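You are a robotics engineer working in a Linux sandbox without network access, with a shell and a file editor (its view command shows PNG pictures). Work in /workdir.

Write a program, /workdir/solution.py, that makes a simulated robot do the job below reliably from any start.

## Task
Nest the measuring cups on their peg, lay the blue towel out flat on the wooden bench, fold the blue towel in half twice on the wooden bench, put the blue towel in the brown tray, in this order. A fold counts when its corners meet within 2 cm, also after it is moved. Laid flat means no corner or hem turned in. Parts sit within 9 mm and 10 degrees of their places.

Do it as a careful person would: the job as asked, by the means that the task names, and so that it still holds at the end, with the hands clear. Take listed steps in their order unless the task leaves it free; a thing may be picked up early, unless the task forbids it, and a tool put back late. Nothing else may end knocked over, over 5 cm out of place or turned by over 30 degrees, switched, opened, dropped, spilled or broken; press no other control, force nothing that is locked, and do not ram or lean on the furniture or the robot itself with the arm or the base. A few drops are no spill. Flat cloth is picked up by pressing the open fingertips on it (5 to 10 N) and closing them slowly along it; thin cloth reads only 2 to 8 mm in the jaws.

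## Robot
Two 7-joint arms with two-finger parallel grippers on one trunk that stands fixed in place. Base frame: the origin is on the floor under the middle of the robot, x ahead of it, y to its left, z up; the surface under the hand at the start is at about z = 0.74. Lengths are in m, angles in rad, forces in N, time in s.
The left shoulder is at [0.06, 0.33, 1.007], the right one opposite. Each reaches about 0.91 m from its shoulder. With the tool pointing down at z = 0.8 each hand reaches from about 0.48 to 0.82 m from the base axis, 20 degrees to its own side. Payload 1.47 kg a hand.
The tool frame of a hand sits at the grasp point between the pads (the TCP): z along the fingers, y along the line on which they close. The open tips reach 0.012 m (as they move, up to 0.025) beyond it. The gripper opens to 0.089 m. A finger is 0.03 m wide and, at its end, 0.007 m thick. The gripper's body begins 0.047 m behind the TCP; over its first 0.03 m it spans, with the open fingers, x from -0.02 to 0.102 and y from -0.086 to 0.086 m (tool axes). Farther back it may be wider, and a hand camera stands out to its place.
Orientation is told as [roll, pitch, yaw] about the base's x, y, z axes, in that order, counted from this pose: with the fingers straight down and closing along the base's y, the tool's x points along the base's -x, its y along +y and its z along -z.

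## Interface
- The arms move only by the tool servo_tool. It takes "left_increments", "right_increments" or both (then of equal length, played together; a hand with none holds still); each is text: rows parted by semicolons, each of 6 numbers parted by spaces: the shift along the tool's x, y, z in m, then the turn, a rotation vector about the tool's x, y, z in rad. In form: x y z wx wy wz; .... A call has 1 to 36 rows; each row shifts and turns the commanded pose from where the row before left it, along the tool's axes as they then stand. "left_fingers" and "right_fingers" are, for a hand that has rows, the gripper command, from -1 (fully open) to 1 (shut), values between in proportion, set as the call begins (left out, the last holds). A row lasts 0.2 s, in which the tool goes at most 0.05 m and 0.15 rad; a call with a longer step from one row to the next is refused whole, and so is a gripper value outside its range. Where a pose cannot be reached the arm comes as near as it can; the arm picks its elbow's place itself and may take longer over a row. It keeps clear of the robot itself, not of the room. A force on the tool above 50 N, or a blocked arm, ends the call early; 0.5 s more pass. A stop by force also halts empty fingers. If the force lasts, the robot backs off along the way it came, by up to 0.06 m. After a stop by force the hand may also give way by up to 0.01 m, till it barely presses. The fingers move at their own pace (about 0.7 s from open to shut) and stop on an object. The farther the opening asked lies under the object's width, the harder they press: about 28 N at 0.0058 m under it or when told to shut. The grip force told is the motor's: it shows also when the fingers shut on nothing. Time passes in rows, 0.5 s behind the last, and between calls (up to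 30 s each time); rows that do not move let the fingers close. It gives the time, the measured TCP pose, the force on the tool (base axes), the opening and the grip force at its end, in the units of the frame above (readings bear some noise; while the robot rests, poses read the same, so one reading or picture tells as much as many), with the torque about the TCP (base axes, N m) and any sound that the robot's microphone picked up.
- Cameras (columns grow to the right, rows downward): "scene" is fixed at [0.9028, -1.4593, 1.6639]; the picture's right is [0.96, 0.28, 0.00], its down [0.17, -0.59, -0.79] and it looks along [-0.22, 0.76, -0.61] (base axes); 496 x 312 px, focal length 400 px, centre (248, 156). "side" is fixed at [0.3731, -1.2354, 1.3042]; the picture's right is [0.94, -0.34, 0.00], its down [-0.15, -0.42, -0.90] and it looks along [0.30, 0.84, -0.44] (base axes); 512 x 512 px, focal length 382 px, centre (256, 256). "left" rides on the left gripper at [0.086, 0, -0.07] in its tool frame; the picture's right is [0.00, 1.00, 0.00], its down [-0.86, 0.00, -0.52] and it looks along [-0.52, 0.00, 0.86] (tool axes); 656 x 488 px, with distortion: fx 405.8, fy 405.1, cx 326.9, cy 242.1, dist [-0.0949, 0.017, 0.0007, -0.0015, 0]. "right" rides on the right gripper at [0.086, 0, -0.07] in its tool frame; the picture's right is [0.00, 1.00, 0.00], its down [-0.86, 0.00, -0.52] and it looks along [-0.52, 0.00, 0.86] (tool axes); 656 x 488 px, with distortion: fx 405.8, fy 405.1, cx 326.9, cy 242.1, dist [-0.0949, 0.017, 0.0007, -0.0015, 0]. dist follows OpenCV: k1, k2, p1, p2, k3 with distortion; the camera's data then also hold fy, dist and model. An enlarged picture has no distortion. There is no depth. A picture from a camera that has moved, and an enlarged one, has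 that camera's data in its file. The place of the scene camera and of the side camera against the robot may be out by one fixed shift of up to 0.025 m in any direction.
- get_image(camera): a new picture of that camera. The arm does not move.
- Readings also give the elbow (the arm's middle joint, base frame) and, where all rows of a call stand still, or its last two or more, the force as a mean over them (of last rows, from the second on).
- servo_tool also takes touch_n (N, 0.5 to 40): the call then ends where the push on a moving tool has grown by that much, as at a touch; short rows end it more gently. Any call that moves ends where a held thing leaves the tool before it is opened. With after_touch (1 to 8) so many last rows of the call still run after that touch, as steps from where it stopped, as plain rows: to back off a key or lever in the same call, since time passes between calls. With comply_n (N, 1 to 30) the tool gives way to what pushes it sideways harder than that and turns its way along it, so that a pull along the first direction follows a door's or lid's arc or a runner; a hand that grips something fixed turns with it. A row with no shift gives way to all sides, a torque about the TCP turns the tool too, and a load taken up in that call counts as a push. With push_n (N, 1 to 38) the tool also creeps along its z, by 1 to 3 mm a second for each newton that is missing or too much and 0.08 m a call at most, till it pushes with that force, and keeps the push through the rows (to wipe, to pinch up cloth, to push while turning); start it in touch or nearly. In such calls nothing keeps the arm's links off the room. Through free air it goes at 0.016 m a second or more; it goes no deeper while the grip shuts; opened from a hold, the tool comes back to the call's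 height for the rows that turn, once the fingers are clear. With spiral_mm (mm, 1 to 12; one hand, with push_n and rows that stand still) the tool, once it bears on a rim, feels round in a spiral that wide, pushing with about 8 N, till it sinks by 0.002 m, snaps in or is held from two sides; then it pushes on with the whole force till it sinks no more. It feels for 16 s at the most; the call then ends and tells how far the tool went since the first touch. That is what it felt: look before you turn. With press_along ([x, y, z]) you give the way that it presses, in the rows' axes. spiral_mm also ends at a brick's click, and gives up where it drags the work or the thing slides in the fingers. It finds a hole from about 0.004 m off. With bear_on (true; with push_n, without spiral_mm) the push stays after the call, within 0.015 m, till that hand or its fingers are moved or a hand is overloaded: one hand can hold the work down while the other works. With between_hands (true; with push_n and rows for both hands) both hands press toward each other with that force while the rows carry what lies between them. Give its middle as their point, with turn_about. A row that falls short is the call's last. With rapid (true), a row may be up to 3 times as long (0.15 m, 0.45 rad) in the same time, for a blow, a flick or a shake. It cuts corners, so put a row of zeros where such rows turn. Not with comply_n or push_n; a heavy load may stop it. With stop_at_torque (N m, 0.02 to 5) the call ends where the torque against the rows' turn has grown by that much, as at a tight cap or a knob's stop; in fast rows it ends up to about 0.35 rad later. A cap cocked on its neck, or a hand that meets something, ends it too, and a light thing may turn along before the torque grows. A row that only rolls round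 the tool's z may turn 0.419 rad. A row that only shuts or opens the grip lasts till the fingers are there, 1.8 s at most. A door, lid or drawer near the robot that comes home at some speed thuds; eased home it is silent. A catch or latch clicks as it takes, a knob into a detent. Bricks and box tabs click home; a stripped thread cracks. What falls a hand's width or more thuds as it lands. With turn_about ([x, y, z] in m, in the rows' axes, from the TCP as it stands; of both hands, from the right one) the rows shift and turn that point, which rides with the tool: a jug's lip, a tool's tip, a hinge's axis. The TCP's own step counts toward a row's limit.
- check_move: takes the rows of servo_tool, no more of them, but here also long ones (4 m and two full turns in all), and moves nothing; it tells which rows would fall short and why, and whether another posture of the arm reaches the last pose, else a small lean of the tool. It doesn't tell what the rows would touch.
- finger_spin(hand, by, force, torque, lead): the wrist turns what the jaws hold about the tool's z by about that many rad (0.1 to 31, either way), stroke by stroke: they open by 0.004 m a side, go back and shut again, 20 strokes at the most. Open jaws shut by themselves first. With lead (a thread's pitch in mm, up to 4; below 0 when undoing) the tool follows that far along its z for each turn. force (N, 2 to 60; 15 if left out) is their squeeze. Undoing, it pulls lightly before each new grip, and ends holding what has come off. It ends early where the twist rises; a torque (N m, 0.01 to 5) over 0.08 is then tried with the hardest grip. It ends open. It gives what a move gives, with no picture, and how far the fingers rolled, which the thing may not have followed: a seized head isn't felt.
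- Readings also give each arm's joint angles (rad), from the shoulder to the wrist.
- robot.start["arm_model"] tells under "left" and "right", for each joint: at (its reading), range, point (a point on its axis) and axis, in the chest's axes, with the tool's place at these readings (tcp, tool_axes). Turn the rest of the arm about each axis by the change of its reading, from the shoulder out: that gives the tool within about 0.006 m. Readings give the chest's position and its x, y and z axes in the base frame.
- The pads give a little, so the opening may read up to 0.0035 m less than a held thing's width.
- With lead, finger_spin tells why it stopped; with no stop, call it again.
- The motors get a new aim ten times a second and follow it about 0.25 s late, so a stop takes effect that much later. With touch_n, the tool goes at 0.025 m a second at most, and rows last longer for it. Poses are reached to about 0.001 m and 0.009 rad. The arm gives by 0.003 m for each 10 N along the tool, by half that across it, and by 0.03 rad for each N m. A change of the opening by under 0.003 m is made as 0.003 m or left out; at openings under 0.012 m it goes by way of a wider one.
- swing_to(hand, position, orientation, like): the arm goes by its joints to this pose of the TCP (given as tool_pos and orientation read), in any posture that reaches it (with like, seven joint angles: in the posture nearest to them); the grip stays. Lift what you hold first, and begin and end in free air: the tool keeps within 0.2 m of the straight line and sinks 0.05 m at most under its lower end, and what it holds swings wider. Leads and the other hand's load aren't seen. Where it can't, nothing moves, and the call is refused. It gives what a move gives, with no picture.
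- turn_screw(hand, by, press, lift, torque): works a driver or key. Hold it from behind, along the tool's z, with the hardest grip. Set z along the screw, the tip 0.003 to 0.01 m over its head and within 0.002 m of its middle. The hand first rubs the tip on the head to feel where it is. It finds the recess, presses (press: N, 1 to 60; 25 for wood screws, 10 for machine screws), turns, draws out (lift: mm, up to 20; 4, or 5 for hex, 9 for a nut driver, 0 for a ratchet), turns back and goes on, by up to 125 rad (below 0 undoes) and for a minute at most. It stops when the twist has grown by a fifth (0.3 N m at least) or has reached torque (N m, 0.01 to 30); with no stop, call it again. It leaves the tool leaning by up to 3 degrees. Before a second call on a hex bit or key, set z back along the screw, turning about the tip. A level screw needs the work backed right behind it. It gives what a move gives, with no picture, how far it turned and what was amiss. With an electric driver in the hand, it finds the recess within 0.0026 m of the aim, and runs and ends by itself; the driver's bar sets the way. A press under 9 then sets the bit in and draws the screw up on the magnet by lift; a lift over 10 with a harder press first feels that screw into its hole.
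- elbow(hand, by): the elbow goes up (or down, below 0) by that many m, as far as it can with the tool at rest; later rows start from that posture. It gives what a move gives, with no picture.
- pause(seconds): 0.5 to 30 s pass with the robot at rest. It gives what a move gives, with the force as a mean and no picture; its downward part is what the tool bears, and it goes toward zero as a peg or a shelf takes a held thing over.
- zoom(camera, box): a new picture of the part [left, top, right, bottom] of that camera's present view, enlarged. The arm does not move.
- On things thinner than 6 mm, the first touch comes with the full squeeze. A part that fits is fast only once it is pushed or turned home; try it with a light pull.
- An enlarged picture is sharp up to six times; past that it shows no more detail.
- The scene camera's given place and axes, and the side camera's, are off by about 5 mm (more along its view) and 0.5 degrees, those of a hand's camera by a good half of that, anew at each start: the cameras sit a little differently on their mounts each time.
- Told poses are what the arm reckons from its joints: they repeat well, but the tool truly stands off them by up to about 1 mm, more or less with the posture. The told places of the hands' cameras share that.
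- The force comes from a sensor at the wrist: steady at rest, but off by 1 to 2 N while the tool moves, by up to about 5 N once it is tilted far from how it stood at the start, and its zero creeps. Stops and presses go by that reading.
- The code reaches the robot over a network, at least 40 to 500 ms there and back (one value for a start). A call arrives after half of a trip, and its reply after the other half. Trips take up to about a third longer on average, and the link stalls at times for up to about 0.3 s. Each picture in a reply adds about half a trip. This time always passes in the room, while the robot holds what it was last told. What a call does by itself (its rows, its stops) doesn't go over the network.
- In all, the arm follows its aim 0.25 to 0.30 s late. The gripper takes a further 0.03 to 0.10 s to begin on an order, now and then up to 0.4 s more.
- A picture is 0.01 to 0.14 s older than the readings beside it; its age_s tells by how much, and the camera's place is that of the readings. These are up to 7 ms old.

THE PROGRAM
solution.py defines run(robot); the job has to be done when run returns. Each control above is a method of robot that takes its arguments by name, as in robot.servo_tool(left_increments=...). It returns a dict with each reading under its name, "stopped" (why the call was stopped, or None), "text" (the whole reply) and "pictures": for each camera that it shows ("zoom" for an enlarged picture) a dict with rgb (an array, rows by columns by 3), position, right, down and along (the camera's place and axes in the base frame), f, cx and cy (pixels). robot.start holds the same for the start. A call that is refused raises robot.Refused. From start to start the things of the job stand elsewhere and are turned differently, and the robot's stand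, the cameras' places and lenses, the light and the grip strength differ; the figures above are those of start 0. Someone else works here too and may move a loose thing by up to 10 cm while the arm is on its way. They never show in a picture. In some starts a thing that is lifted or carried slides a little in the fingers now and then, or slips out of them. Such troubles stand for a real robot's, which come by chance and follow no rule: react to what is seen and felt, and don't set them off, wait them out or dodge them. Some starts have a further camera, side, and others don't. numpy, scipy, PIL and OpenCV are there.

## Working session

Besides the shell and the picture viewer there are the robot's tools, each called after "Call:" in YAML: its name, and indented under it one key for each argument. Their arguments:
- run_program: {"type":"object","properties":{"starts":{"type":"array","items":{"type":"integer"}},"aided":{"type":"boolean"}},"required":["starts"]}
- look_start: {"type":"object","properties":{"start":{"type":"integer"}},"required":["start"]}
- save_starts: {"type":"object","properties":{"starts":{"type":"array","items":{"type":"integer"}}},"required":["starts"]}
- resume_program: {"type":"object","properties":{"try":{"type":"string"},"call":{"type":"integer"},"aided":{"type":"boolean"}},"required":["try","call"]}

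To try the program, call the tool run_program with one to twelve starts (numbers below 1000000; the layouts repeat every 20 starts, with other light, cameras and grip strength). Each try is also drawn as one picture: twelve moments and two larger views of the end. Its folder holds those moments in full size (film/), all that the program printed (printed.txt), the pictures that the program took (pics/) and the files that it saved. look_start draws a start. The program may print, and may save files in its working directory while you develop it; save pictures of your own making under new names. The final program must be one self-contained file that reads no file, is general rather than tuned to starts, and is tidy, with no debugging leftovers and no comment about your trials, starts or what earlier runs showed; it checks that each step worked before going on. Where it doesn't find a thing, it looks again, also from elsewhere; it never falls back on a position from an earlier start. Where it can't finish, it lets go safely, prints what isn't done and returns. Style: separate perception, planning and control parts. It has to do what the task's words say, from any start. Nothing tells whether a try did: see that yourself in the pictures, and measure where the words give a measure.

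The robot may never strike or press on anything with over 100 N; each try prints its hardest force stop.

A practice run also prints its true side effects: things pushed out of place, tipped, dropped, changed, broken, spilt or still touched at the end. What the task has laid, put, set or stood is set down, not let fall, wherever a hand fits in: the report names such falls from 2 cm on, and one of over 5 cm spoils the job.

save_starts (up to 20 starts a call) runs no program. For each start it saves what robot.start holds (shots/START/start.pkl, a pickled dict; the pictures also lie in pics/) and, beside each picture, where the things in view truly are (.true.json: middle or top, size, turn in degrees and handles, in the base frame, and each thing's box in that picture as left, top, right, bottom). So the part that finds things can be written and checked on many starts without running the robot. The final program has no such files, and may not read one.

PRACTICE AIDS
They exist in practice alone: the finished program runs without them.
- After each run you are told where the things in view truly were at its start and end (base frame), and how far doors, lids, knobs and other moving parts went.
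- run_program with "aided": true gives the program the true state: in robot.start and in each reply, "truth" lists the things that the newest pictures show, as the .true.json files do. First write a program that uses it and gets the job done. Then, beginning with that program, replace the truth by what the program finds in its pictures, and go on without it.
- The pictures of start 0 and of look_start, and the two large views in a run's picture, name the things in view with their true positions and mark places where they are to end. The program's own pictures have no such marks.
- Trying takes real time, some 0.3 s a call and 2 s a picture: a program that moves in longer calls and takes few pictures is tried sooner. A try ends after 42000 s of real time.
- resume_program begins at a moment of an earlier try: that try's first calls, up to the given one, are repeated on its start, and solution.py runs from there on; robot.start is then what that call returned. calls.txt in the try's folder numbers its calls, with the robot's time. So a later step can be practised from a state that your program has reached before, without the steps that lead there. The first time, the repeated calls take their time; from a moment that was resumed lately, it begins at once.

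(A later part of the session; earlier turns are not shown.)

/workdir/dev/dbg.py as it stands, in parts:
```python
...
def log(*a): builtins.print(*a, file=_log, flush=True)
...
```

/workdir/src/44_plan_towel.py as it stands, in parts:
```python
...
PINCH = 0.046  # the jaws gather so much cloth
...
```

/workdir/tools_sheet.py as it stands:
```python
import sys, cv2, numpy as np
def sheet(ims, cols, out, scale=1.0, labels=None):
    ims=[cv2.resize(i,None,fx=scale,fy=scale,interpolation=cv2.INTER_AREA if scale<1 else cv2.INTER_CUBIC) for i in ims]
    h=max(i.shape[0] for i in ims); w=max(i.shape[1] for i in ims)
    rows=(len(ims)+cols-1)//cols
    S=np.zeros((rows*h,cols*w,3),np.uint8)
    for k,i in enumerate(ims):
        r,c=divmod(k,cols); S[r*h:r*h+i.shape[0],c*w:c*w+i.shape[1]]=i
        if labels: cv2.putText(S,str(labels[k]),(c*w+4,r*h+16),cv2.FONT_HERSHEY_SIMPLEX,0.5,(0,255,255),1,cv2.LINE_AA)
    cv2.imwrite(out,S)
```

```bash
cd /workdir && for s in 0 1 2 4; do echo "=== $s"; grep -v '^#' runs/032_start$s/log.txt | sed -n '/^CUPS/,$p' | grep -v "TOWEL\|QUAD" | sed -e 's/\] \(None\|\[\[\).*//' -e 's/true#/#/g' | cut -c1-210; done
```

```text
=== 0
CUPS True
SCENE edge 0.267 lane -0.152 [ 0.527 -0.152] 0.0
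STYLE {'slant': 1, 'flap': 0.025, 'side_flap': 0.025, 'iron': True, 'shake': False, 'fold1': (0.046, 8)}
LOOK 1 call 121 t=183 held [] area 0.227 open 0.22 [
ACTION blind [0.99] best 0.99 ['(0.43 -0.09) #1@32', '(0.47 -0.25) #0@20'] faces [-1, -1] took 0.4
  PINCH {'left': 0.0108, 'right': 0.0036}
  SPAN 0.318 of 0.331 [-6.6 -5.5 -4.8] [ 0.   2.2 -0.3]
LOOK 2 call 136 t=221 held [] area 0.439 open 0.44 [('0.98', 'white gap16 #3 err [-24.  -5.] z0.741')
ACTION edge [0.01] best 0.01 ['(0.50 -0.09) #1@43', '(0.41 -0.28) #3@24'] faces [1, 1] took 0.1
  PINCH {'left': 0.0036, 'right': 0.0024}
  SPAN 0.194 of 0.331 [-3.9 -5.8 -2.1] [0.8 4.7 0.2]
LOOK 3 call 157 t=264 held [] area 0.783 open 0.76 [('0.98', 'white gap3 #0 err [ 3. -1.] z0.743'), ('0.76', 'white gap10 #1 err [ 45. -15.] z0.743')
ACTION edge [-0.16] best -0.16 ['(0.65 -0.13) #1@134', '(0.55 -0.35) #0@46'] faces [-1, -1] took 0.1
  PINCH {'left': 0.002, 'right': 0.0}
LOOK 4 call 166 t=286 held [] area 0.768 open 0.75 [('0.98', 'white gap10 #0 err [10. -5.] z0.743')
ACTION edge [-0.1] best -0.10 ['(0.66 -0.11) #1@100', '(0.56 -0.34) #0@39'] faces [-1, -1] took 0.1
  PINCH {'left': 0.0027, 'right': 0.0012}
  SPAN 0.248 of 0.331 [-1.2 -3.1 -0.8] [-0.2  2.8  0.2]
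LOOK 5 call 187 t=329 held [] area 0.692 open 0.68 [('0.99', 'white gap6 #0 err [13.  3.] z0.741'), ('0.98', 'white gap18 #3 err [-22. -13.] z0.741')
ACTION edge [-0.13] best -1.00 ['(0.66 -0.10) #1@101', '(0.62 -0.33) #0@45'] faces [-1, -1] took 0.5
  PINCH {'left': 0.002, 'right': 0.0027}
  SPAN 0.241 of 0.331 [-1.1 -2.4 -1. ] [-0.3  1.9 -0.1]
LOOK 6 call 208 t=375 held [] area 0.734 open 0.72 [('0.98', 'white gap19 #3 err [-18. -18.] z0.741'), ('0.95', 'white gap23 #0 err [30. -2.] z0.741')
ACTION edge [0.05] best -1.00 ['(0.39 -0.08) #2@72', '(0.40 -0.32) #3@22'] faces [1, 1] took 0.5
  PINCH {'left': 0.0, 'right': 0.0024}
LOOK 7 call 217 t=396 held [] area 0.769 open 0.76 [('0.98', 'white gap23 #0 err [30.  2.] z0.741')
ACTION edge [0.02] best 0.02 ['(0.67 -0.14) #1@170', '(0.65 -0.33) #0@34'] faces [-1, -1] took 0.2
  PINCH {'left': 0.0032, 'right': 0.0027}
  SPAN 0.187 of 0.331 [-0.6 -5.6 -0.5] [-0.7  5.4 -0.2]
LOOK 8 call 238 t=441 held [] area 0.661 open 0.65 [('0.99', 'white gap20 #3 err [-26. -12.] z0.741')
ACTION edge [-0.02] best -0.02 ['(0.40 -0.02) #2@38', '(0.38 -0.28) #3@20'] faces [1, 1] took 0.1
  PINCH {'left': 0.0024, 'right': 0.0027}
  SPAN 0.253 of 0.331 [-2.9 -3.4 -1.2] [0.2 2.5 0.2]
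LOOK 9 call 259 t=486 held [] area 0.730 open 0.72 [('0.95', 'blue gap4 #1 err [17. 40.] z0.743'), ('0.98', 'white gap9 #0 err [10. -2.] z0.741'), ('0.98', 'white gap13 #3 err [-20.  -6.] z0.741')
ACTION edge [-0.15] best -1.00 ['(0.64 -0.10) #1@27', '(0.58 -0.33) #0@42'] faces [-1, -1] took 0.4
  PINCH {'left': 0.0027, 'right': 0.0032}
  SPAN 0.227 of 0.331 [-1.9 -4.7 -0.3] [0.3 4.6 0.2]
LOOK 10 call 282 t=535 held [] area 0.770 open 0.76 [('0.99', 'white gap6 #3 err [-3. -0.] z0.741'), ('0.93', 'white gap2 #0 err [ 2. -0.] z0.742')
ACTION edge [-0.13] best -1.00 ['(0.38 -0.00) #2@50', '(0.40 -0.25) #3@46'] faces [1, 1] took 0.8
  PINCH {'left': 0.0027, 'right': 0.0027}
  SPAN 0.246 of 0.331 [-3.3 -3.2 -1.1] [0.  2.1 0.3]
LOOK 11 call 303 t=581 held [] area 0.770 open 0.76 [('0.95', 'white gap3 #0 err [ 3. -0.] z0.741'), ('0.94', 'blue gap7 #1 err [7. 6.] z0.749')
ACTION edge [-0.16] best -0.16 ['(0.62 -0.13) #1@116', '(0.56 -0.33) #0@46'] faces [-1, -1] took 0.1
  PINCH {'left': 0.0016, 'right': 0.0}
LOOK 12 call 312 t=604 held [] area 0.743 open 0.73 [('0.96', 'white gap13 #0 err [16. -2.] z0.742'), ('0.91', 'white gap10 #3 err [-5. -0.] z0.741'), ('0.77', 'blue gap13 #1 err [ 12. -14.] z0.747')
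=== 1
CUPS True
SCENE edge 0.264 lane -0.051 [ 0.525 -0.051] 0.0
STYLE {'slant': 0, 'flap': 0.022, 'side_flap': 0.02, 'iron': True, 'shake': True, 'fold1': (0.046, 8)}
LOOK 1 call 92 t=150 held [] area 0.289 open 0.29 [
ACTION blind [1.06] best 0.85 ['(0.50 0.07) #1@41', '(0.50 -0.09) #0@48'] faces [-1, -1] took 2.9
  PINCH {'left': 0.0023, 'right': 0.0053}
  SPAN 0.331 of 0.331 [ 0.1 -1.  -0.4] [ 0.2  1.2 -0.5]
  SHAKEN
LOOK 2 call 109 t=204 held [] area 0.462 open 0.46 [('0.98', 'white gap5 #3 err [ 0. -2.] z0.741'), ('0.95', 'white gap19 #0 err [-31. -70.] z0.741')
ACTION hem [-1.] best -1.00 ['(0.43 -0.17) #3@48', '(0.63 -0.27) #0@36'] faces [1, 1] took 0.1
  PINCH {'left': 0.0023, 'right': 0.0034}
  SPAN 0.257 of 0.331 [ 0.  -1.8  1.1] [-0.1  1.7 -0.4]
  SHAKEN
LOOK 3 call 130 t=255 held [] area 0.701 open 0.7 [('0.98', 'blue gap3 #2 err [ 4. -1.] z0.745'), ('0.78', 'blue gap8 #1 err [ -2. -34.] z0.749')
ACTION hem [-1.] best -1.00 ['(0.63 0.05) #2@46', '(0.60 -0.20) #1@46'] faces [-1, -1] took 0.1
  PINCH {'left': 0.0027, 'right': 0.0046}
  SPAN 0.244 of 0.331 [ 0.1 -1.7 -0.2] [ 0.1  1.8 -0.2]
  SHAKEN
LOOK 4 call 154 t=308 held [] area 0.841 open 0.83 [('0.95', 'white gap5 #0 err [-0. -6.] z0.741'), ('0.98', 'white gap9 #3 err [2. 3.] z0.741')
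ACTION hem [-1.] best -1.00 ['(0.42 0.09) #3@50', '(0.39 -0.20) #0@47'] faces [1, 1] took 0.1
  PINCH {'left': 0.0023, 'right': 0.0}
LOOK 5 call 163 t=331 held [] area 0.838 open 0.83 [('0.93', 'blue gap2 #2 err [ 3. -7.] z0.743'), ('0.91', 'white gap7 #0 err [-3. -3.] z0.741'), ('0.85', 'white gap18 #3 err [ 4. 12.] z0.741')
ACTION hem [-1.] best -1.00 ['(0.42 0.10) #3@48', '(0.39 -0.19) #0@46'] faces [1, 1] took 0.1
  PINCH {'left': 0.003, 'right': 0.003}
  SPAN 0.314 of 0.331 [ 0.5 -0.7  0.7] [ 0.   0.7 -0.2]
  SHAKEN
LOOK 6 call 184 t=377 held [] area 0.898 open 0.92 [('0.98', 'blue gap1 #2 err [ 3. -7.] z0.744'), ('0.89', 'blue gap3 #1 err [-0. -6.] z0.741'), ('0.78', 'blue gap7 #0 err [14.  6.] z0.739')
ACTION hem [-1.] best -1.00 ['(0.61 0.13) #2@46', '(0.65 -0.16) #1@45'] faces [-1, -1] took 0.0
  PINCH {'left': 0.0027, 'right': 0.0027}
  SPAN 0.306 of 0.331 [ 0.2 -0.9  0.1] [ 0.   1.1 -0.3]
  SHAKEN
LOOK 7 call 205 t=426 held [] area 0.934 open 0.92 [('0.99', 'white gap2 #0 err [ 3. -6.] z0.741'), ('0.99', 'white gap8 #3 err [-5.  1.] z0.750'), ('0.89', 'blue gap4 #2 err [-1.  0.] z0.741')
  CORNERS [[-3, 6, 0], [3, 8, 0], [1, -2, 0], [3, 2, 9]] near [0, 3]
RESULT flat False look 7 t 283.09999999999997
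ACTION hem [-1.] best -1.00 ['(0.41 0.09) #3@45', '(0.41 -0.20) #0@50'] faces [1, 1] took 0.1
  PINCH {'left': 0.0023, 'right': 0.0}
LOOK 8 call 214 t=448 held [] area 0.938 open 0.93 [('0.94', 'white gap2 #0 err [ 2. -6.] z0.741'), ('0.97', 'white gap5 #3 err [-5. -2.] z0.751'), ('0.79', 'blue gap6 #1 err [ 7. -8.] z0.741'), ('0.75', 'blue 
  CORNERS [[3, 12, 0], [2, 10, 0], [1, 0, 1], [5, -5, 10]] near [0, 3]
RESULT flat False look 8 t 304.5
ACTION hem [-1.] best -1.00 ['(0.42 0.10) #3@45', '(0.40 -0.20) #0@44'] faces [1, 1] took 0.1
  PINCH {'left': 0.0027, 'right': 0.0023}
  SPAN 0.306 of 0.331 [ 0.4 -1.4  0.8] [ 0.2  2.4 -0.2]
  SHAKEN
LOOK 9 call 235 t=493 held [] area 0.897 open 0.89 [('0.95', 'blue gap2 #1 err [ 2. -4.] z0.743'), ('0.88', 'blue gap5 #2 err [ 5. -6.] z0.742')
ACTION hem [-1.] best -1.00 ['(0.63 0.14) #2@49', '(0.67 -0.15) #1@45'] faces [-1, -1] took 0.0
  PINCH {'left': 0.003, 'right': 0.003}
  SPAN 0.305 of 0.331 [0.3 0.3 0.3] [-0.1  0.3 -0.3]
  SHAKEN
LOOK 10 call 261 t=552 held [] area 0.897 open 0.9 [('0.98', 'white gap4 #0 err [-0. -6.] z0.741'), ('0.99', 'white gap7 #3 err [-3.  3.] z0.752'), ('0.78', 'blue gap1 #2 err [ 1. -2.] z0.743')
ACTION hem [-1.] best -1.00 ['(0.42 0.10) #3@46', '(0.41 -0.19) #0@45'] faces [1, 1] took 0.1
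  PINCH {'left': 0.0019, 'right': 0.0015}
  SPAN 0.316 of 0.331 [0.6 0.9 0.8] [-0.1  0.1  0. ]
  SHAKEN
LOOK 11 call 276 t=586 held [] area 0.191 open 0.19 [
=== 2
CUPS False
SCENE edge 0.216 lane -0.088 [ 0.525 -0.088] 0.0
STYLE {'slant': 0, 'flap': 0.045, 'side_flap': 0.02, 'iron': True, 'shake': True, 'fold1': (0.046, 8)}
LOOK 1 call 69 t=121 held [] area 0.274 open 0.27 [
ACTION blind [0.87] best 0.81 ['(0.44 0.05) #1@47', '(0.45 -0.13) #0@45'] faces [-1, -1] took 0.2
  PINCH {'left': 0.0028, 'right': 0.0044}
  SPAN 0.332 of 0.331 [-0.1  0.4 -0.1] [0.  0.2 0.3]
  SHAKEN
LOOK 2 call 84 t=161 held [] area 0.482 open 0.48 [('0.99', 'white gap25 #3 err [-35. -29.] z0.741')
ACTION edge [0.13] best 0.13 ['(0.55 -0.02) #1@14', '(0.52 -0.22) #3@4'] faces [1, 1] took 0.1
  PINCH {'left': 0.0023, 'right': 0.0023}
  SPAN 0.192 of 0.331 [-1.6 -2.9 -0.4] [0.8 3.3 0.9]
  SHAKEN
LOOK 3 call 107 t=210 held [] area 0.654 open 0.64 [('0.97', 'white gap10 #0 err [ -4. -11.] z0.743')
ACTION blind [0.67] best -0.10 ['(0.34 -0.19) #3@28', '(0.51 -0.28) #0@70'] faces [1, 1] took 1.0
  PINCH {'left': 0.0, 'right': 0.0028}
LOOK 4 call 116 t=235 held [] area 0.629 open 0.62 [('0.94', 'white gap8 #0 err [ 0. -8.] z0.744')
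ACTION blind [0.76] best -0.12 ['(0.39 0.02) #2@157', '(0.65 -0.03) #1@55'] faces [-1, -1] took 0.9
  PINCH {'left': 0.0028, 'right': 0.0037}
  SPAN 0.272 of 0.331 [ 0.5 -2.5  0. ] [-0.1  2.9 -0.3]
  SHAKEN
LOOK 5 call 131 t=278 held [] area 0.592 open 0.58 [('0.97', 'white gap6 #0 err [-2. -4.] z0.741'), ('0.99', 'white gap10 #3 err [ 1. 42.] z0.743')
ACTION hem [-1.] best -1.00 ['(0.48 0.06) #3@60', '(0.41 -0.19) #0@69'] faces [1, 1] took 0.1
  PINCH {'left': 0.0021, 'right': 0.0023}
  SPAN 0.266 of 0.331 [-0.3  0.5  0.4] [ 0.2 -0.4  0. ]
  SHAKEN
LOOK 6 call 144 t=309 held [] area 0.195 open 0.19 [
ACTION blind [1.3] best 0.96 ['(0.59 -0.17) #2@16', '(0.45 -0.23) #0@30'] faces [1, 1] took 1.3
  PINCH {'left': 0.0039, 'right': 0.0032}
  SPAN 0.166 of 0.331 [-0.6 -1.1 -0.1] [0.  2.1 0. ]
  SHAKEN
LOOK 7 call 159 t=351 held [] area 0.660 open 0.64 [('0.86', 'blue gap6 #1 err [8. 2.] z0.757'), ('0.76', 'blue gap12 #2 err [ 0. 18.] z0.753'), ('0.79', 'blue gap18 #0 err [-68. -11.] z0.741')
ACTION hem [-1.] best -1.00 ['(0.60 0.05) #2@66', '(0.60 -0.22) #1@63'] faces [-1, -1] took 0.0
  PINCH {'left': 0.0028, 'right': 0.0023}
  SPAN 0.314 of 0.331 [ 0.3 -2.  -0.6] [-0.3  1.8 -0.1]
  SHAKEN
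LOOK 8 call 180 t=396 held [] area 0.764 open 0.75 [('0.98', 'white gap5 #0 err [-3.  0.] z0.741')
ACTION edge [-0.14] best -0.14 ['(0.61 -0.21) #1@149', '(0.43 -0.19) #0@41'] faces [-1, -1] took 0.9
  PINCH {'left': 0.0, 'right': 0.0}
LOOK 9 call 190 t=424 held [] area 0.763 open 0.75 [('0.97', 'white gap5 #0 err [-2. -3.] z0.741')
ACTION edge [-0.14] best -0.14 ['(0.61 -0.22) #1@149', '(0.42 -0.20) #0@40'] faces [-1, -1] took 0.9
  PINCH {'left': 0.0, 'right': 0.0}
LOOK 10 call 201 t=456 held [] area 0.763 open 0.75 [('0.95', 'white gap9 #0 err [-6. -3.] z0.741'), ('0.73', 'blue gap13 #2 err [-4. 17.] z0.750')
ACTION edge [-0.11] best -0.11 ['(0.61 -0.23) #1@149', '(0.42 -0.20) #0@37'] faces [-1, -1] took 1.2
  PINCH {'left': 0.0, 'right': 0.0016}
LOOK 11 call 212 t=490 held [] area 0.762 open 0.75 [('0.98', 'white gap10 #0 err [-2. -7.] z0.741'), ('0.80', 'blue gap13 #2 err [-5. 17.] z0.750')
ACTION edge [-0.1] best -0.10 ['(0.60 -0.23) #1@162', '(0.41 -0.20) #0@37'] faces [-1, -1] took 1.5
  PINCH {'left': 0.0, 'right': 0.0}
LOOK 12 call 223 t=526 held [] area 0.764 open 0.75 [('0.97', 'white gap12 #0 err [-6. -9.] z0.741'), ('0.79', 'blue gap11 #2 err [-4. 15.] z0.750')
ACTION edge [-0.08] best -0.08 ['(0.60 -0.23) #1@158', '(0.41 -0.20) #0@33'] faces [-1, -1] took 1.8
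  PINCH {'left': 0.0023, 'right': 0.0}
LOOK 13 call 234 t=560 held [] area 0.759 open 0.74 [('0.97', 'white gap12 #0 err [ -2. -10.] z0.741'), ('0.80', 'blue gap10 #2 err [-3. 16.] z0.750')
=== 4
CUPS True
SCENE edge 0.213 lane -0.089 [ 0.525 -0.079] 0.09999999999999998
STYLE {'slant': 1, 'flap': 0.025, 'side_flap': 0.025, 'iron': True, 'shake': True, 'fold1': (0.046, 8)}
LOOK 1 call 90 t=149 held [] area 0.268 open 0.26 [
ACTION trail (0.41 -0.10) #1@17
  PINCH {'right': 0.0029}
LOOK 2 call 105 t=182 held [] area 0.262 open 0.25 [
ACTION blind [0.79] best 0.79 ['(0.66 0.02) #3@105', '(0.73 -0.12) #2@69'] faces [-1, -1] took 0.0
  PINCH {'left': 0.0021, 'right': 0.0047}
  SPAN 0.215 of 0.331 [-0.2 -2.6  0.1] [-0.3  2.5 -0.4]
  SHAKEN
LOOK 3 call 120 t=225 held [] area 0.351 open 0.35 [('0.93', 'blue gap15 #1 err [-17.  -8.] z0.758')
ACTION edge [0.23] best 0.23 ['(0.49 0.07) #3@60', '(0.47 -0.11) #1@30'] faces [1, 1] took 0.6
  PINCH {'left': 0.0084, 'right': 0.0036}
  SPAN 0.332 of 0.331 [-0.6 -0.5 -0.7] [ 0.1  0.5 -0.2]
  SHAKEN
LOOK 4 call 143 t=278 held [] area 0.611 open 0.6 [('0.97', 'blue gap2 #2 err [ 4. -1.] z0.741')
ACTION edge [-0.17] best -0.17 ['(0.65 -0.03) #3@179', '(0.67 -0.23) #2@45'] faces [-1, -1] took 0.1
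  PINCH {'left': 0.0021, 'right': 0.0}
LOOK 5 call 152 t=301 held [] area 0.605 open 0.6 [('0.88', 'blue gap12 #2 err [13. -0.] z0.741')
ACTION edge [-0.09] best -0.09 ['(0.63 0.02) #3@111', '(0.68 -0.22) #2@37'] faces [-1, -1] took 0.1
  PINCH {'left': 0.0029, 'right': 0.0029}
  SPAN 0.247 of 0.331 [ 0.1 -2.  -0.1] [-0.2  1.9 -0.1]
  SHAKEN
LOOK 6 call 176 t=353 held [] area 0.637 open 0.63 [('0.97', 'blue gap10 #2 err [10. -8.] z0.741'), ('0.93', 'blue gap18 #1 err [-18.  -1.] z0.751')
ACTION hem [-1.] best -1.00 ['(0.45 -0.18) #1@31', '(0.66 -0.26) #2@37'] faces [1, 1] took 0.4
  PINCH {'left': 0.0021, 'right': 0.0029}
  SPAN 0.228 of 0.331 [-0.1 -3.6 -0.7] [ 0.2  3.4 -0.2]
  SHAKEN
LOOK 7 call 197 t=402 held [] area 0.915 open 0.9 [('0.99', 'white gap2 #0 err [ 2. -1.] z0.741')
  CORNERS [[4, 0, 0], [-1, 0, 0], [-25, 33, 1], [40, 40, 28]] near [1, 2]
RESULT flat False look 7 t 258.7
ACTION edge [-0.16] best -0.16 ['(0.66 0.07) #0@48', '(0.43 0.04) #1@151'] faces [1, 1] took 0.2
  PINCH {'left': 0.0004, 'right': 0.0025}
LOOK 8 call 206 t=424 held [] area 0.919 open 0.91 [('0.96', 'white gap10 #0 err [1. 6.] z0.741'), ('0.84', 'blue gap6 #1 err [-0. -0.] z0.741')
  CORNERS [[12, 2, 0], [0, -3, 0], [-18, 20, 1], [43, 43, 26]] near [1, 2]
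RESULT flat False look 8 t 280.4
ACTION hem [-1.] best -1.00 ['(0.31 0.01) #1@50', '(0.35 -0.24) #2@50'] faces [1, 1] took 0.1
  PINCH {'left': 0.0029, 'right': 0.0025}
  SPAN 0.266 of 0.331 [-0.5 -2.2 -0.4] [-0.4  2.5 -0.1]
  SHAKEN
LOOK 9 call 227 t=469 held [] area 0.936 open 0.92 [('0.99', 'white gap9 #0 err [5. 5.] z0.741')
  CORNERS [[10, 0, 0], [15, 17, 4], [-9, 8, 6], [34, 39, 29]] near [1, 2]
RESULT flat False look 9 t 325.4
ACTION hem [-1.] best -1.00 ['(0.30 0.03) #1@25', '(0.32 -0.24) #2@50'] faces [1, 1] took 0.1
  PINCH {'left': 0.0032, 'right': 0.0029}
  SPAN 0.269 of 0.331 [-0.6 -2.2 -0.6] [-0.3  2.6 -0.1]
  SHAKEN
LOOK 10 call 248 t=515 held [] area 0.952 open 0.94 [('0.99', 'white gap8 #0 err [2. 4.] z0.741'), ('0.72', 'blue gap17 #1 err [-18.  -5.] z0.743')
  CORNERS [[6, 9, 0], [16, 3, 2], [2, 32, 0], [34, 32, 30]] near [1, 2]
RESULT flat False look 10 t 371.59999999999997
ACTION hem [-1.] best -1.00 ['(0.30 0.03) #1@34', '(0.32 -0.23) #2@29'] faces [1, 1] took 0.1
  PINCH {'left': 0.0029, 'right': 0.0029}
  SPAN 0.256 of 0.331 [-0.2 -3.9 -0.6] [-0.3  3.8 -0.5]
  SHAKEN
LOOK 11 call 271 t=566 held [] area 0.949 open 0.94 [('0.99', 'white gap7 #0 err [3. 3.] z0.741'), ('0.91', 'blue gap3 #1 err [ 0. -1.] z0.741')
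  CORNERS [[7, 1, 0], [0, -9, 0], [-2, 22, 0], [34, 37, 30]] near [1, 2]
RESULT flat False look 11 t 422.7
ACTION fold 0.046 8
  PINCH {'left': 0.0029, 'right': 0.0029}
LOOK 12 call 288 t=603 held [] area 0.531 open 0.53  [[0.538, 0.109, 0.741], [0.583, 0.087, 0.745], [0.612, -0.239, 0.741], [0.586, -0.189, 0.775]]
ERR fold1 pairs [-45.  22.  -4.] [-26.  50.  34.] max4 356 flat4 356 top 0.775 [[-42, 167, 0], [3, 145, 4], [32, -181, 0], [6, -131, 34]]
ACTION fold 0.084 10
  PINCH {'left': 0.004, 'right': 0.004}
LOOK 13 call 308 t=644 held [] area 0.284 open 0.28  [[0.485, 0.078, 0.742], [0.519, 0.072, 0.744], [0.481, 0.075, 0.741], [0.506, 0.013, 0.741]]
ERR fold2 pairs [-34.   6.  -2.] [ 25. -62.   0.] max4 68 flat4 68 top 0.771 [[-13, 19, 1], [21, 12, 3], [-17, 16, 0], [8, -46, 0]]
ACTION carry [ 0.482 -0.125] [ 0.447 -0.894]
  PINCH 0.0025
LOOK 14 call 319 t=661 held [] area 0.000 open 0.28  [[0.502, 0.074, 0.743], [0.522, 0.075, 0.745], [0.484, 0.08, 0.741], [0.506, 0.017, 0.741]]
ERR tray pairs [-20.  -1.  -2.] [ 22. -63.   0.] max4 67 flat4 67 top 0.768 [[-2, 12, 2], [18, 13, 4], [-20, 19, 0], [2, -44, 0]]
```

```bash
cd /workdir && cat maps.py
```

```text
import sys,glob,re
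from tools_sheet import *
# usage: maps.py run cols scale [filter] [starts]
run,cols,scale=sys.argv[1:4]; flt=sys.argv[4] if sys.argv[4:] else ''; ims=[];lab=[]
for d in sorted(glob.glob(f'runs/{run}_*'),key=lambda d:int(re.search(r'start(\d+)',d).group(1))):
    s=re.search(r'start(\d+)',d).group(1)
    if sys.argv[5:] and s not in sys.argv[5:]: continue
    act=''
    for line in open(d+'/log.txt'):
        if line.startswith('ACTION'): act=' '.join(line.split()[1:3])
        if line.startswith('LOOK'):
            n=int(line.split()[1]); key=act+' | '+line
            if re.search(flt,key): ims.append(cv2.imread(f'{d}/map_{n:02d}.png')); lab.append(f'{s}/{n} {act}')
import os
if os.path.exists('tmp/a.png'): os.remove('tmp/a.png')
print(len(ims)); sheet(ims[:36],int(cols),'tmp/a.png',float(scale),lab)
```

```bash
cd /workdir && cat > sum.sh <<'E'
#!/bin/bash
# usage: sum.sh RUN starts...
r=$1; shift
for s in "$@"; do echo "=== $s"; grep -v '^#' runs/${r}_start$s/log.txt | sed -n '/^CUPS/,$p' | grep -v "TOWEL\|QUAD\|SHAKEN\|RESULT\|SCENE" | sed -E -e 's/^LOOK ([0-9]+) call ([0-9]+) t=([0-9]+) held \[\] area ([0-9.]+) open ([0-9.]+).*/\nL\1 c\2 t\3 open \5/' -e "s/  PINCH \{'left': /P /; s/, 'right': /\//; s/\}//" -e 's/  SPAN ([0-9.]+).*/S\1/' -e 's/ best .* faces/ f/; s/ took.*//; s/ACTION//' | tr '\n' '|' | sed -e 's/||/\n/g' -e 's/|/ /g' | cut -c1-220; echo; done
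E
chmod +x sum.sh; ./sum.sh 032 5 6 7 8 9 10 13 15
```

```text
=== 5
CUPS True STYLE {'slant': 0, 'flap': 0.022, 'side_flap': 0.02, 'iron': True, 'shake': True, 'fold1': (0.046, 8)
L1 c105 t171 open 0.29  trail (0.47 0.10) #2@45 P 0.0023
L2 c123 t210 open 0.27  blind [0.76] f [1, 1] P 0.0035/0.0012
L3 c132 t230 open 0.23  blind [0.72] f [1, 1] P 0.0029/0.0116 S0.159
L4 c147 t264 open 0.5  blind [0.78] f [1, 1] P 0.0032/0.0064 S0.177
L5 c162 t303 open 0.54  edge [-0.15] f [-1, -1] P 0.0009/0.0029 S0.331
L6 c185 t352 open 0.35  blind [0.83] f [-1, -1] P 0.0029/0.0023 S0.243
L7 c200 t399 open 0.56  blind [0.8] f [1, 1] P 0.0/0.0049
L8 c209 t420 open 0.58  blind [0.72] f [1, 1] P 0.0029/0.0133 S0.269
L9 c222 t452 open 0.2  blind [1.37] f [-1, -1] P 0.0043/0.0035 S0.288
L10 c237 t495 open 0.42  edge [-0.12] f [1, 1] P 0.0/0.0032
L11 c246 t517 open 0.42  edge [-0.13] f [1, 1] P 0.0/0.0043
L12 c255 t539 open 0.41  edge [-0.1] f [1, 1] P 0.0023/0.0043 S0.168
L13 c278 t585 open 0.49  hem [-1.] f [1, 1] P 0.0032/0.0023 S0.3
L14 c299 t628 open 0.91   CORNERS [[16, -2, 0], [6, -3, 0], [5, 7, 0], [1, 22, 0]] near [0, 3]  fold 0.046 8 P 0.0023/0.0029
L15 c316 t665 open 0.54 ERR fold1 pairs [  4. -46.  -3.] [ 62. -45.  12.] max4 379 flat4 379 top 0.758 [[55, -177, 0], [51, -131, 3], [-84, 176, 0], [-22, 131, 12]]  fold 0.084 10 P 0.0043/0.0035
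L16 c336 t709 open 0.27 ERR fold2 pairs [-25.  47.   1.] [ 66. -52.  10.] max4 85 flat4 84 top 0.767 [[-6, 28, 1], [19, -19, 0], [-40, 22, 5], [26, -30, 15]]  carry [ 0.478 -0.106] [ 0.368 -0.93 ]   PINCH 0.0041
L17 c351 t734 open 0.28 ERR tray pairs [-13.  65.   2.] [ 41. -61.  13.] max4 76 flat4 75 top 0.774 [[2, 38, 8], [15, -27, 6], [-28, 25, 8], [13, -36, 21]] 

=== 6
CUPS True STYLE {'slant': 0, 'flap': 0.045, 'side_flap': 0.02, 'iron': True, 'shake': False, 'fold1': (0.046, 8)
L1 c92 t156 open 0.26  trail (0.42 -0.04) #1@36 P 0.0032
L2 c105 t193 open 0.32  blind [0.82] f [-1, -1] P 0.0065/0.0048 S0.29
L3 c118 t238 open 0.48  edge [0.16] f [1, 1] P 0.0024/0.0027 S0.25
L4 c139 t285 open 0.76  edge [0.1] f [-1, -1] P 0.0015/0.0027 S0.266
L5 c160 t333 open 0.79  hem [-1.] f [1, 1] P 0.0024/0.0
L6 c169 t354 open 0.78  hem [-1.] f [-1, -1] P 0.0027/0.0027 S0.3
L7 c188 t402 open 0.81  hem [-1.] f [1, 1] P 0.0027/0.0024 S0.308
L8 c209 t446 open 0.83  hem [-1.] f [-1, -1] P 0.0027/0.0024 S0.307
L9 c228 t489 open 0.83  hem [-1.] f [1, 1] P 0.0027/0.0024 S0.304
L10 c247 t531 open 0.86  edge [-0.1] f [-1, -1] P 0.0027/0.0024 S0.277
L11 c271 t586 open 0.8 

=== 7
CUPS True STYLE {'slant': 1, 'flap': 0.012, 'side_flap': 0.012, 'iron': True, 'shake': True, 'fold1': (0.046, 8)
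L1 c92 t151 open 0.24  trail (0.37 -0.12) #3@43   PINCH {'right': 0.0033
L2 c105 t181 open 0.25  blind [0.85] f [-1, -1] P 0.0048/0.0033 S0.259
L3 c120 t221 open 0.38  blind [0.88] f [-1, -1] P 0.0041/0.0037 S0.255
L4 c135 t256 open 0.43  edge [0.43] f [-1, -1] P 0.0044/0.003 S0.255
L5 c158 t306 open 0.45  blind [0.62] f [1, 1] P 0.0/0.003
L6 c167 t331 open 0.42  blind [0.67] f [1, 1] P 0.0022/0.0033 S0.178
L7 c182 t370 open 0.45  hem [-1.] f [1, 1] P 0.003/0.0022 S0.264
L8 c203 t414 open 0.95   CORNERS [[17, 29, 25], [4, 1, 0], [2, 5, 6], [3, 8, 0]] near [0, 3]  hem [-1.] f [-1, -1] P 0.0/0.003
L9 c212 t437 open 0.97   CORNERS [[6, 9, 1], [14, 11, 0], [0, 5, 4], [2, 7, 0]] near [0, 3]  hem [-1.] f [1, 1] P 0.0019/0.0022 S0.276
L10 c235 t489 open 0.98   CORNERS [[3, 3, 4], [6, 6, 0], [-2, 6, 3], [8, 13, 0]] near [0, 3]  hem [-1.] f [-1, -1] P 0.0/0.0022
L11 c244 t508 open 0.99   CORNERS [[3, 3, 4], [12, 14, 0], [-2, 6, 3], [4, 13, 7]] near [0, 3]  hem [-1.] f [1, 1] P 0.0022/0.0
L12 c253 t532 open 0.98   CORNERS [[7, 12, 2], [10, 11, 0], [0, 4, 3], [7, 14, 4]] near [0, 3]  hem [-1.] f [-1, -1] P 0.0/0.003
L13 c262 t551 open 0.97   CORNERS [[8, 11, 2], [17, 20, 0], [4, 6, 5], [5, 14, 7]] near [0, 3]  hem [-1.] f [1, 1] P 0.0022/0.0019 S0.288
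L14 c283 t596 open 0.98   CORNERS [[9, 5, 0], [11, 14, 2], [3, 6, 4], [13, 16, 5]] near [0, 3]  fold 0.046 8 P 0.0033/0.003
L15 c300 t633 open 0.51 ERR fold1 pairs [  8. -14.  -3.] [ -5. -15. -14.] max4 329 flat4 328 top 0.767 [[51, -157, 0], [43, -143, 3], [-45, 157, 26], [-50, 142, 12]]  fold 0.084 10 P 0.0048/0.0044
L16 c319 t674 open 0.26 ERR fold2 pairs [-7. 43.  0.] [ -3.  -5. -19.] max4 44 flat4 44 top 0.771 [[-7, 18, 0], [0, -24, 0], [6, 6, 23], [3, 1, 4]]  carry [ 0.478 -0.152] [ 0.407 -0.913]   PINCH 0.0115
L17 c334 t701 open 0.28 ERR tray pairs [-6. 21. 14.] [ -4.   6. -14.] max4 38 flat4 37 top 0.773 [[-3, 22, 22], [3, 1, 8], [2, -15, 28], [-2, -9, 14]] 

=== 8
CUPS True STYLE {'slant': 1, 'flap': 0.025, 'side_flap': 0.025, 'iron': True, 'shake': True, 'fold1': (0.046, 8)
L1 c94 t146 open 0.3  blind [0.9] f [-1, -1] P 0.0025/0.0032 S0.234
L2 c110 t189 open 0.66  edge [-0.16] f [-1, -1] P 0.0029/0.0015 S0.233
L3 c133 t236 open 0.66  edge [-0.17] f [1, 1] P 0.0/0.0015
L4 c142 t258 open 0.65  edge [-0.11] f [1, 1] P 0.0004/0.0029
L5 c151 t279 open 0.65  edge [-0.1] f [1, 1] P 0.0029/0.0036 S0.173
L6 c164 t309 open 0.25  blind [0.82] f [-1, -1] P 0.0032/0.0029 S0.19
L7 c181 t350 open 0.46  hem [-1.] f [1, 1] P 0.0032/0.0032 S0.208
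L8 c204 t399 open 0.96   CORNERS [[-7, 1, 5], [-3, 6, 1], [2, 6, 0], [-3, 11, 0]] near [0, 3]  hem [-1.] f [-1, -1] P 0.0/0.0032
L9 c213 t421 open 0.95   CORNERS [[-2, -3, 1], [9, 23, 2], [8, 11, 0], [-5, 10, 0]] near [0, 3]  hem [-1.] f [1, 1] P 0.0029/0.0
L10 c222 t443 open 0.97   CORNERS [[7, 3, 0], [6, 20, 3], [8, 6, 0], [2, 22, 0]] near [0, 3]  hem [-1.] f [1, 1] P 0.0029/0.0
L11 c231 t464 open 0.98   CORNERS [[15, 0, 0], [-1, 14, 3], [7, 9, 0], [5, 23, 0]] near [0, 3]  hem [-1.] f [-1, -1] P 0.0008/0.0029 S0.331
L12 c254 t510 open 0.49  blind [0.82] f [1, 1] P 0.0025/0.0029 S0.186
L13 c271 t557 open 0.48  edge [0.18] f [-1, -1] P 0.0029/0.0029 S0.292
L14 c294 t606 open 0.56  fold 0.064 10 P 0.0065/0.0032
L15 c312 t643 open 0.32 ERR fold2 pairs [-152. -133.    3.] [ 61. -25.   0.] max4 281 flat4 281 top 0.771 [[5, -52, 8], [157, 81, 5], [-111, -2, 0], [-50, -27, 0]] 

=== 9
CUPS True STYLE {'slant': 0, 'flap': 0.022, 'side_flap': 0.02, 'iron': True, 'shake': False, 'fold1': (0.046, 8)
L1 c116 t197 open 0.29  blind [1.03] f [1, 1] P 0.0036/0.0024 S0.255
L2 c129 t239 open 0.59  edge [-0.11] f [-1, -1] P 0.0032/0.0024 S0.17
L3 c150 t284 open 0.53  blind [0.67] f [-1, -1] P 0.0044/0.0092 S0.238
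L4 c163 t319 open 0.72  hem [-1.] f [1, 1] P 0.0024/0.0
L5 c174 t343 open 0.69  hem [-1.] f [1, 1] P 0.0052/0.0028 S0.233
L6 c193 t391 open 0.37  edge [-0.01] f [-1, -1] P 0.0032/0.0028 S0.332
L7 c214 t438 open 0.86  blind [0.73] f [-1, -1] P 0.0028/0.0028 S0.297
L8 c227 t480 open 0.82  blind [0.72] f [-1, -1] P 0.0/0.0028
L9 c236 t502 open 0.82  edge [-0.1] f [-1, -1] P 0.0/0.0036
L10 c245 t522 open 0.81  hem [-1.] f [-1, -1] P 0.0024/0.0028 S0.296
L11 c265 t569 open 0.9   CORNERS [[2, 3, 0], [4, 31, 0], [5, -5, 0], [13, 17, 12]] near [0, 3]  hem [-1.] f [1, 1] P 0.0024/0.0028 S0.305
L12 c284 t611 open 0.95   CORNERS [[6, -6, 2], [2, 16, 10], [3, 0, 2], [4, -1, 8]] near [0, 3]  hem [-1.] f [-1, -1] P 0.0028/0.0028 S0.31
L13 c308 t665 open 0.91   CORNERS [[4, 1, 4], [4, 36, 0], [1, 0, 2], [8, 6, 10]] near [0, 3]  fold 0.046 8 P 0.0028/0.0032
L14 c325 t704 open 0.54 ERR fold1 pairs [-40.   4.  -7.] [-44.   2.   0.] max4 338 flat4 338 top 0.754 [[-22, 168, 0], [18, 164, 7], [23, -167, 0], [-21, -165, 0]]  fold 0.064 10 P 0.0024/0.004
L15 c340 t739 open 0.5 ERR fold2 pairs [-41.   4.  -7.] [-45.   4.   0.] max4 333 flat4 333 top 0.773 [[-22, 165, 0], [18, 161, 7], [24, -165, 0], [-20, -161, 0]]  fold 0.044 10 P 0.0032/0.0052
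L16 c355 t774 open 0.5 ERR fold2 pairs [-40.   8.  -7.] [-46.  -2.   0.] max4 322 flat4 322 top 0.769 [[-22, 162, 0], [18, 154, 7], [24, -157, 0], [-22, -159, 0]]  fold 0.084 10 P 0.0036/0.004
L17 c375 t814 open 0.29 ERR fold2 pairs [-26.   7.  -4.] [-62.  -2.   3.] max4 62 flat4 62 top 0.772 [[-21, 3, 5], [5, -4, 9], [39, 2, 0], [-23, 0, 3]] 

=== 10
CUPS True STYLE {'slant': 0, 'flap': 0.045, 'side_flap': 0.02, 'iron': True, 'shake': True, 'fold1': (0.046, 8)
L1 c90 t193 open 0.26  blind [0.93] f [-1, -1] P 0.0037/0.0037 S0.332
L2 c105 t243 open 0.46  blind [0.79] f [-1, -1] P 0.0/0.0037
L3 c114 t268 open 0.44  blind [0.82] f [1, 1] P 0.0077/0.0019 S0.18
L4 c129 t315 open 0.72  hem [-1.] f [1, 1] P 0.0025/0.0025 S0.28
L5 c155 t382 open 0.83  hem [-1.] f [-1, -1] P 0.0019/0.0012 S0.312
L6 c176 t432 open 0.85  hem [-1.] f [1, 1] P 0.0028/0.0025 S0.297
L7 c197 t482 open 0.79  hem [-1.] f [-1, -1] P 0.0019/0.0019 S0.332
L8 c212 t519 open 0.13  none  trail (0.32 0.04) #1@80 P 0.0037
L9 c225 t557 open 0.24  edge [0.18] f [-1, -1] P 0.0037/0.0028 S0.192
L10 c250 t619 open 0.33 

=== 13
CUPS True STYLE {'slant': 0, 'flap': 0.022, 'side_flap': 0.02, 'iron': True, 'shake': True, 'fold1': (0.046, 8)
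L1 c90 t138 open 0.25  trail (0.40 -0.00) #1@15 P 0.0032
L2 c105 t173 open 0.25  blind [0.72] f [1, 1] P 0.0032/0.0024 S0.316
L3 c122 t220 open 0.63  edge [-0.15] f [-1, -1] P 0.0032/0.0027 S0.245
L4 c145 t271 open 0.87  edge [-0.17] f [1, 1] P 0.0/0.002
L5 c158 t299 open 0.84  hem [-1.] f [-1, -1] P 0.0027/0.0027 S0.299
L6 c180 t346 open 0.9   CORNERS [[4, 3, 0], [-5, 4, 0], [-1, 6, 0], [5, 1, 0]] near [0, 3]  hem [-1.] f [1, 1] P 0.0027/0.0032 S0.302
L7 c201 t390 open 0.94   CORNERS [[1, 1, 0], [-1, 1, 0], [1, 3, 0], [0, 1, 0]] near [0, 3]  hem [-1.] f [-1, -1] P 0.0027/0.0027 S0.308
L8 c223 t437 open 0.93   CORNERS [[3, 1, 0], [-1, 3, 0], [-1, 6, 0], [1, 2, 0]] near [0, 3]  hem [-1.] f [1, 1] P 0.0027/0.0032 S0.303
L9 c244 t482 open 0.92   CORNERS [[1, 1, 2], [1, 0, 3], [1, 4, 0], [0, 6, 0]] near [0, 3]  hem [-1.] f [-1, -1] P 0.0/0.0032
L10 c253 t505 open 0.93   CORNERS [[1, 2, 0], [4, 1, 0], [5, 6, 0], [-3, 7, 0]] near [0, 3]  hem [-1.] f [-1, -1] P 0.0032/0.0027 S0.311
L11 c275 t552 open 0.9   CORNERS [[2, 1, 0], [2, 3, 0], [5, 1, 0], [3, 4, 0]] near [0, 3]  hem [-1.] f [1, 1] P 0.0032/0.0032 S0.306
L12 c298 t598 open 0.94   CORNERS [[1, 2, 0], [2, 5, 6], [0, 1, 0], [-2, 3, 0]] near [0, 3]  fold 0.046 8 P 0.0032/0.0027
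L13 c315 t635 open 0.56 ERR fold1 pairs [37.  7. -8.] [38.  9. -2.] max4 342 flat4 342 top 0.75 [[69, -157, 1], [32, -164, 9], [-69, 156, 2], [-31, 165, 0]]  fold 0.044 10 P 0.0027/0.0041
L14 c330 t665 open 0.55 ERR fold2 pairs [37.  8. -7.] [39.  8. -2.] max4 337 flat4 337 top 0.749 [[70, -153, 1], [33, -161, 8], [-71, 153, 2], [-32, 161, 0]]  fold 0.084 10 P 0.0032/0.0041
L15 c346 t697 open 0.55 ERR fold2 pairs [37. 10. -5.] [38.  7. -1.] max4 332 flat4 332 top 0.751 [[70, -150, 1], [33, -160, 6], [-71, 151, 1], [-33, 158, 0]]  fold 0.064 10 P 0.0032/0.0041
L16 c362 t730 open 0.5 ERR fold2 pairs [38. 11. -4.] [40.  9. -2.] max4 308 flat4 308 top 0.771 [[72, -136, 1], [34, -147, 5], [-73, 136, 2], [-33, 146, 0]]  fold 0.044 10 P 0.0027/0.0041
L17 c378 t766 open 0.5 ERR fold2 pairs [39. 11. -4.] [40.  9. -2.] max4 310 flat4 310 top 0.765 [[72, -136, 1], [33, -148, 5], [-72, 138, 2], [-32, 146, 0]] 

=== 15
CUPS True STYLE {'slant': 1, 'flap': 0.012, 'side_flap': 0.012, 'iron': True, 'shake': False, 'fold1': (0.046, 8)
L1 c140 t222 open 0.28  trail (0.41 -0.03) #3@45 P 0.0036
L2 c153 t253 open 0.26  edge [0.08] f [-1, -1] P 0.0026/0.0023 S0.232
L3 c176 t302 open 0.5  edge [-0.15] f [1, 1] P 0.0033/0.0007
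L4 c185 t322 open 0.49  edge [-0.1] f [1, 1] P 0.0132/0.0033 S0.201
L5 c196 t349 open 0.19  blind [0.76] f [1, 1] P 0.0026/0.0106 S0.181
L6 c210 t382 open 0.42  blind [0.64] f [1, 1] P 0.0106/0.0033 S0.201
L7 c223 t414 open 0.48  blind [0.66] f [1, 1] P 0.0059/0.0043 S0.198
L8 c236 t448 open 0.48  edge [-0.01] f [-1, -1] P 0.0069/0.0026 S0.216
L9 c259 t501 open 0.55  hem [-1.] f [1, 1] P 0.0026/0.0026 S0.246
L10 c278 t541 open 0.95   CORNERS [[-3, -7, 0], [14, 17, 15], [5, 0, 0], [28, 32, 0]] near [0, 3]  hem [-1.] f [-1, -1] P 0.0026/0.0
L11 c287 t563 open 0.97   CORNERS [[-1, 2, 0], [17, 18, 10], [7, 4, 0], [26, 30, 0]] near [0, 3]  hem [-1.] f [1, 1] P 0.0/0.0023
L12 c296 t583 open 0.97   CORNERS [[8, 7, 2], [19, 25, 19], [9, 0, 0], [24, 17, 0]] near [0, 3]  hem [-1.] f [-1, -1] P 0.0026/0.0023 S0.28
L13 c315 t622 open 0.94   CORNERS [[6, 10, 3], [-6, 26, 6], [5, 1, 0], [6, 9, 0]] near [0, 3]  hem [-1.] f [1, 1] P 0.0033/0.0033 S0.281
L14 c334 t665 open 0.98   CORNERS [[11, 0, 0], [14, 22, 18], [2, -2, 0], [4, 2, 0]] near [0, 3]  fold 0.046 8 P 0.0026/0.0033
L15 c351 t702 open 0.51 ERR fold1 pairs [-5. 21. -6.] [-5. 12.  2.] max4 343 flat4 342 top 0.763 [[-54, 165, 11], [-49, 144, 17], [54, -160, 0], [49, -148, 2]]  fold 0.044 10 P 0.0026/0.004
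L16 c368 t740 open 0.5 ERR fold2 pairs [-9. 25. -5.] [-3.  0.  0.] max4 334 flat4 334 top 0.76 [[-55, 164, 11], [-46, 139, 16], [52, -152, 0], [49, -152, 0]]  fold 0.084 10 P 0.0076/0.004
L17 c389 t784 open 0.26 ERR fold2 pairs [-5. 28.  0.] [-14.   9.   3.] max4 30 flat4 28 top 0.765 [[-2, 10, 15], [3, -18, 15], [7, -1, 0], [-7, 8, 3]]  carry [ 0.484 -0.106] [ 0.38  -0.925]   PINCH 0.002
L18 c400 t802 open 0.27 ERR tray pairs [-3. 34. -8.] [-15.   9.   3.] max4 37 flat4 34 top 0.773 [[-1, 12, 14], [2, -22, 22], [8, 0, 0], [-7, 9, 3]] 
```

```bash
cd /workdir && python3 maps.py 032 6 0.8 '' 0 1 2 && cp tmp/a.png tmp/b.png
```

```text
36
```

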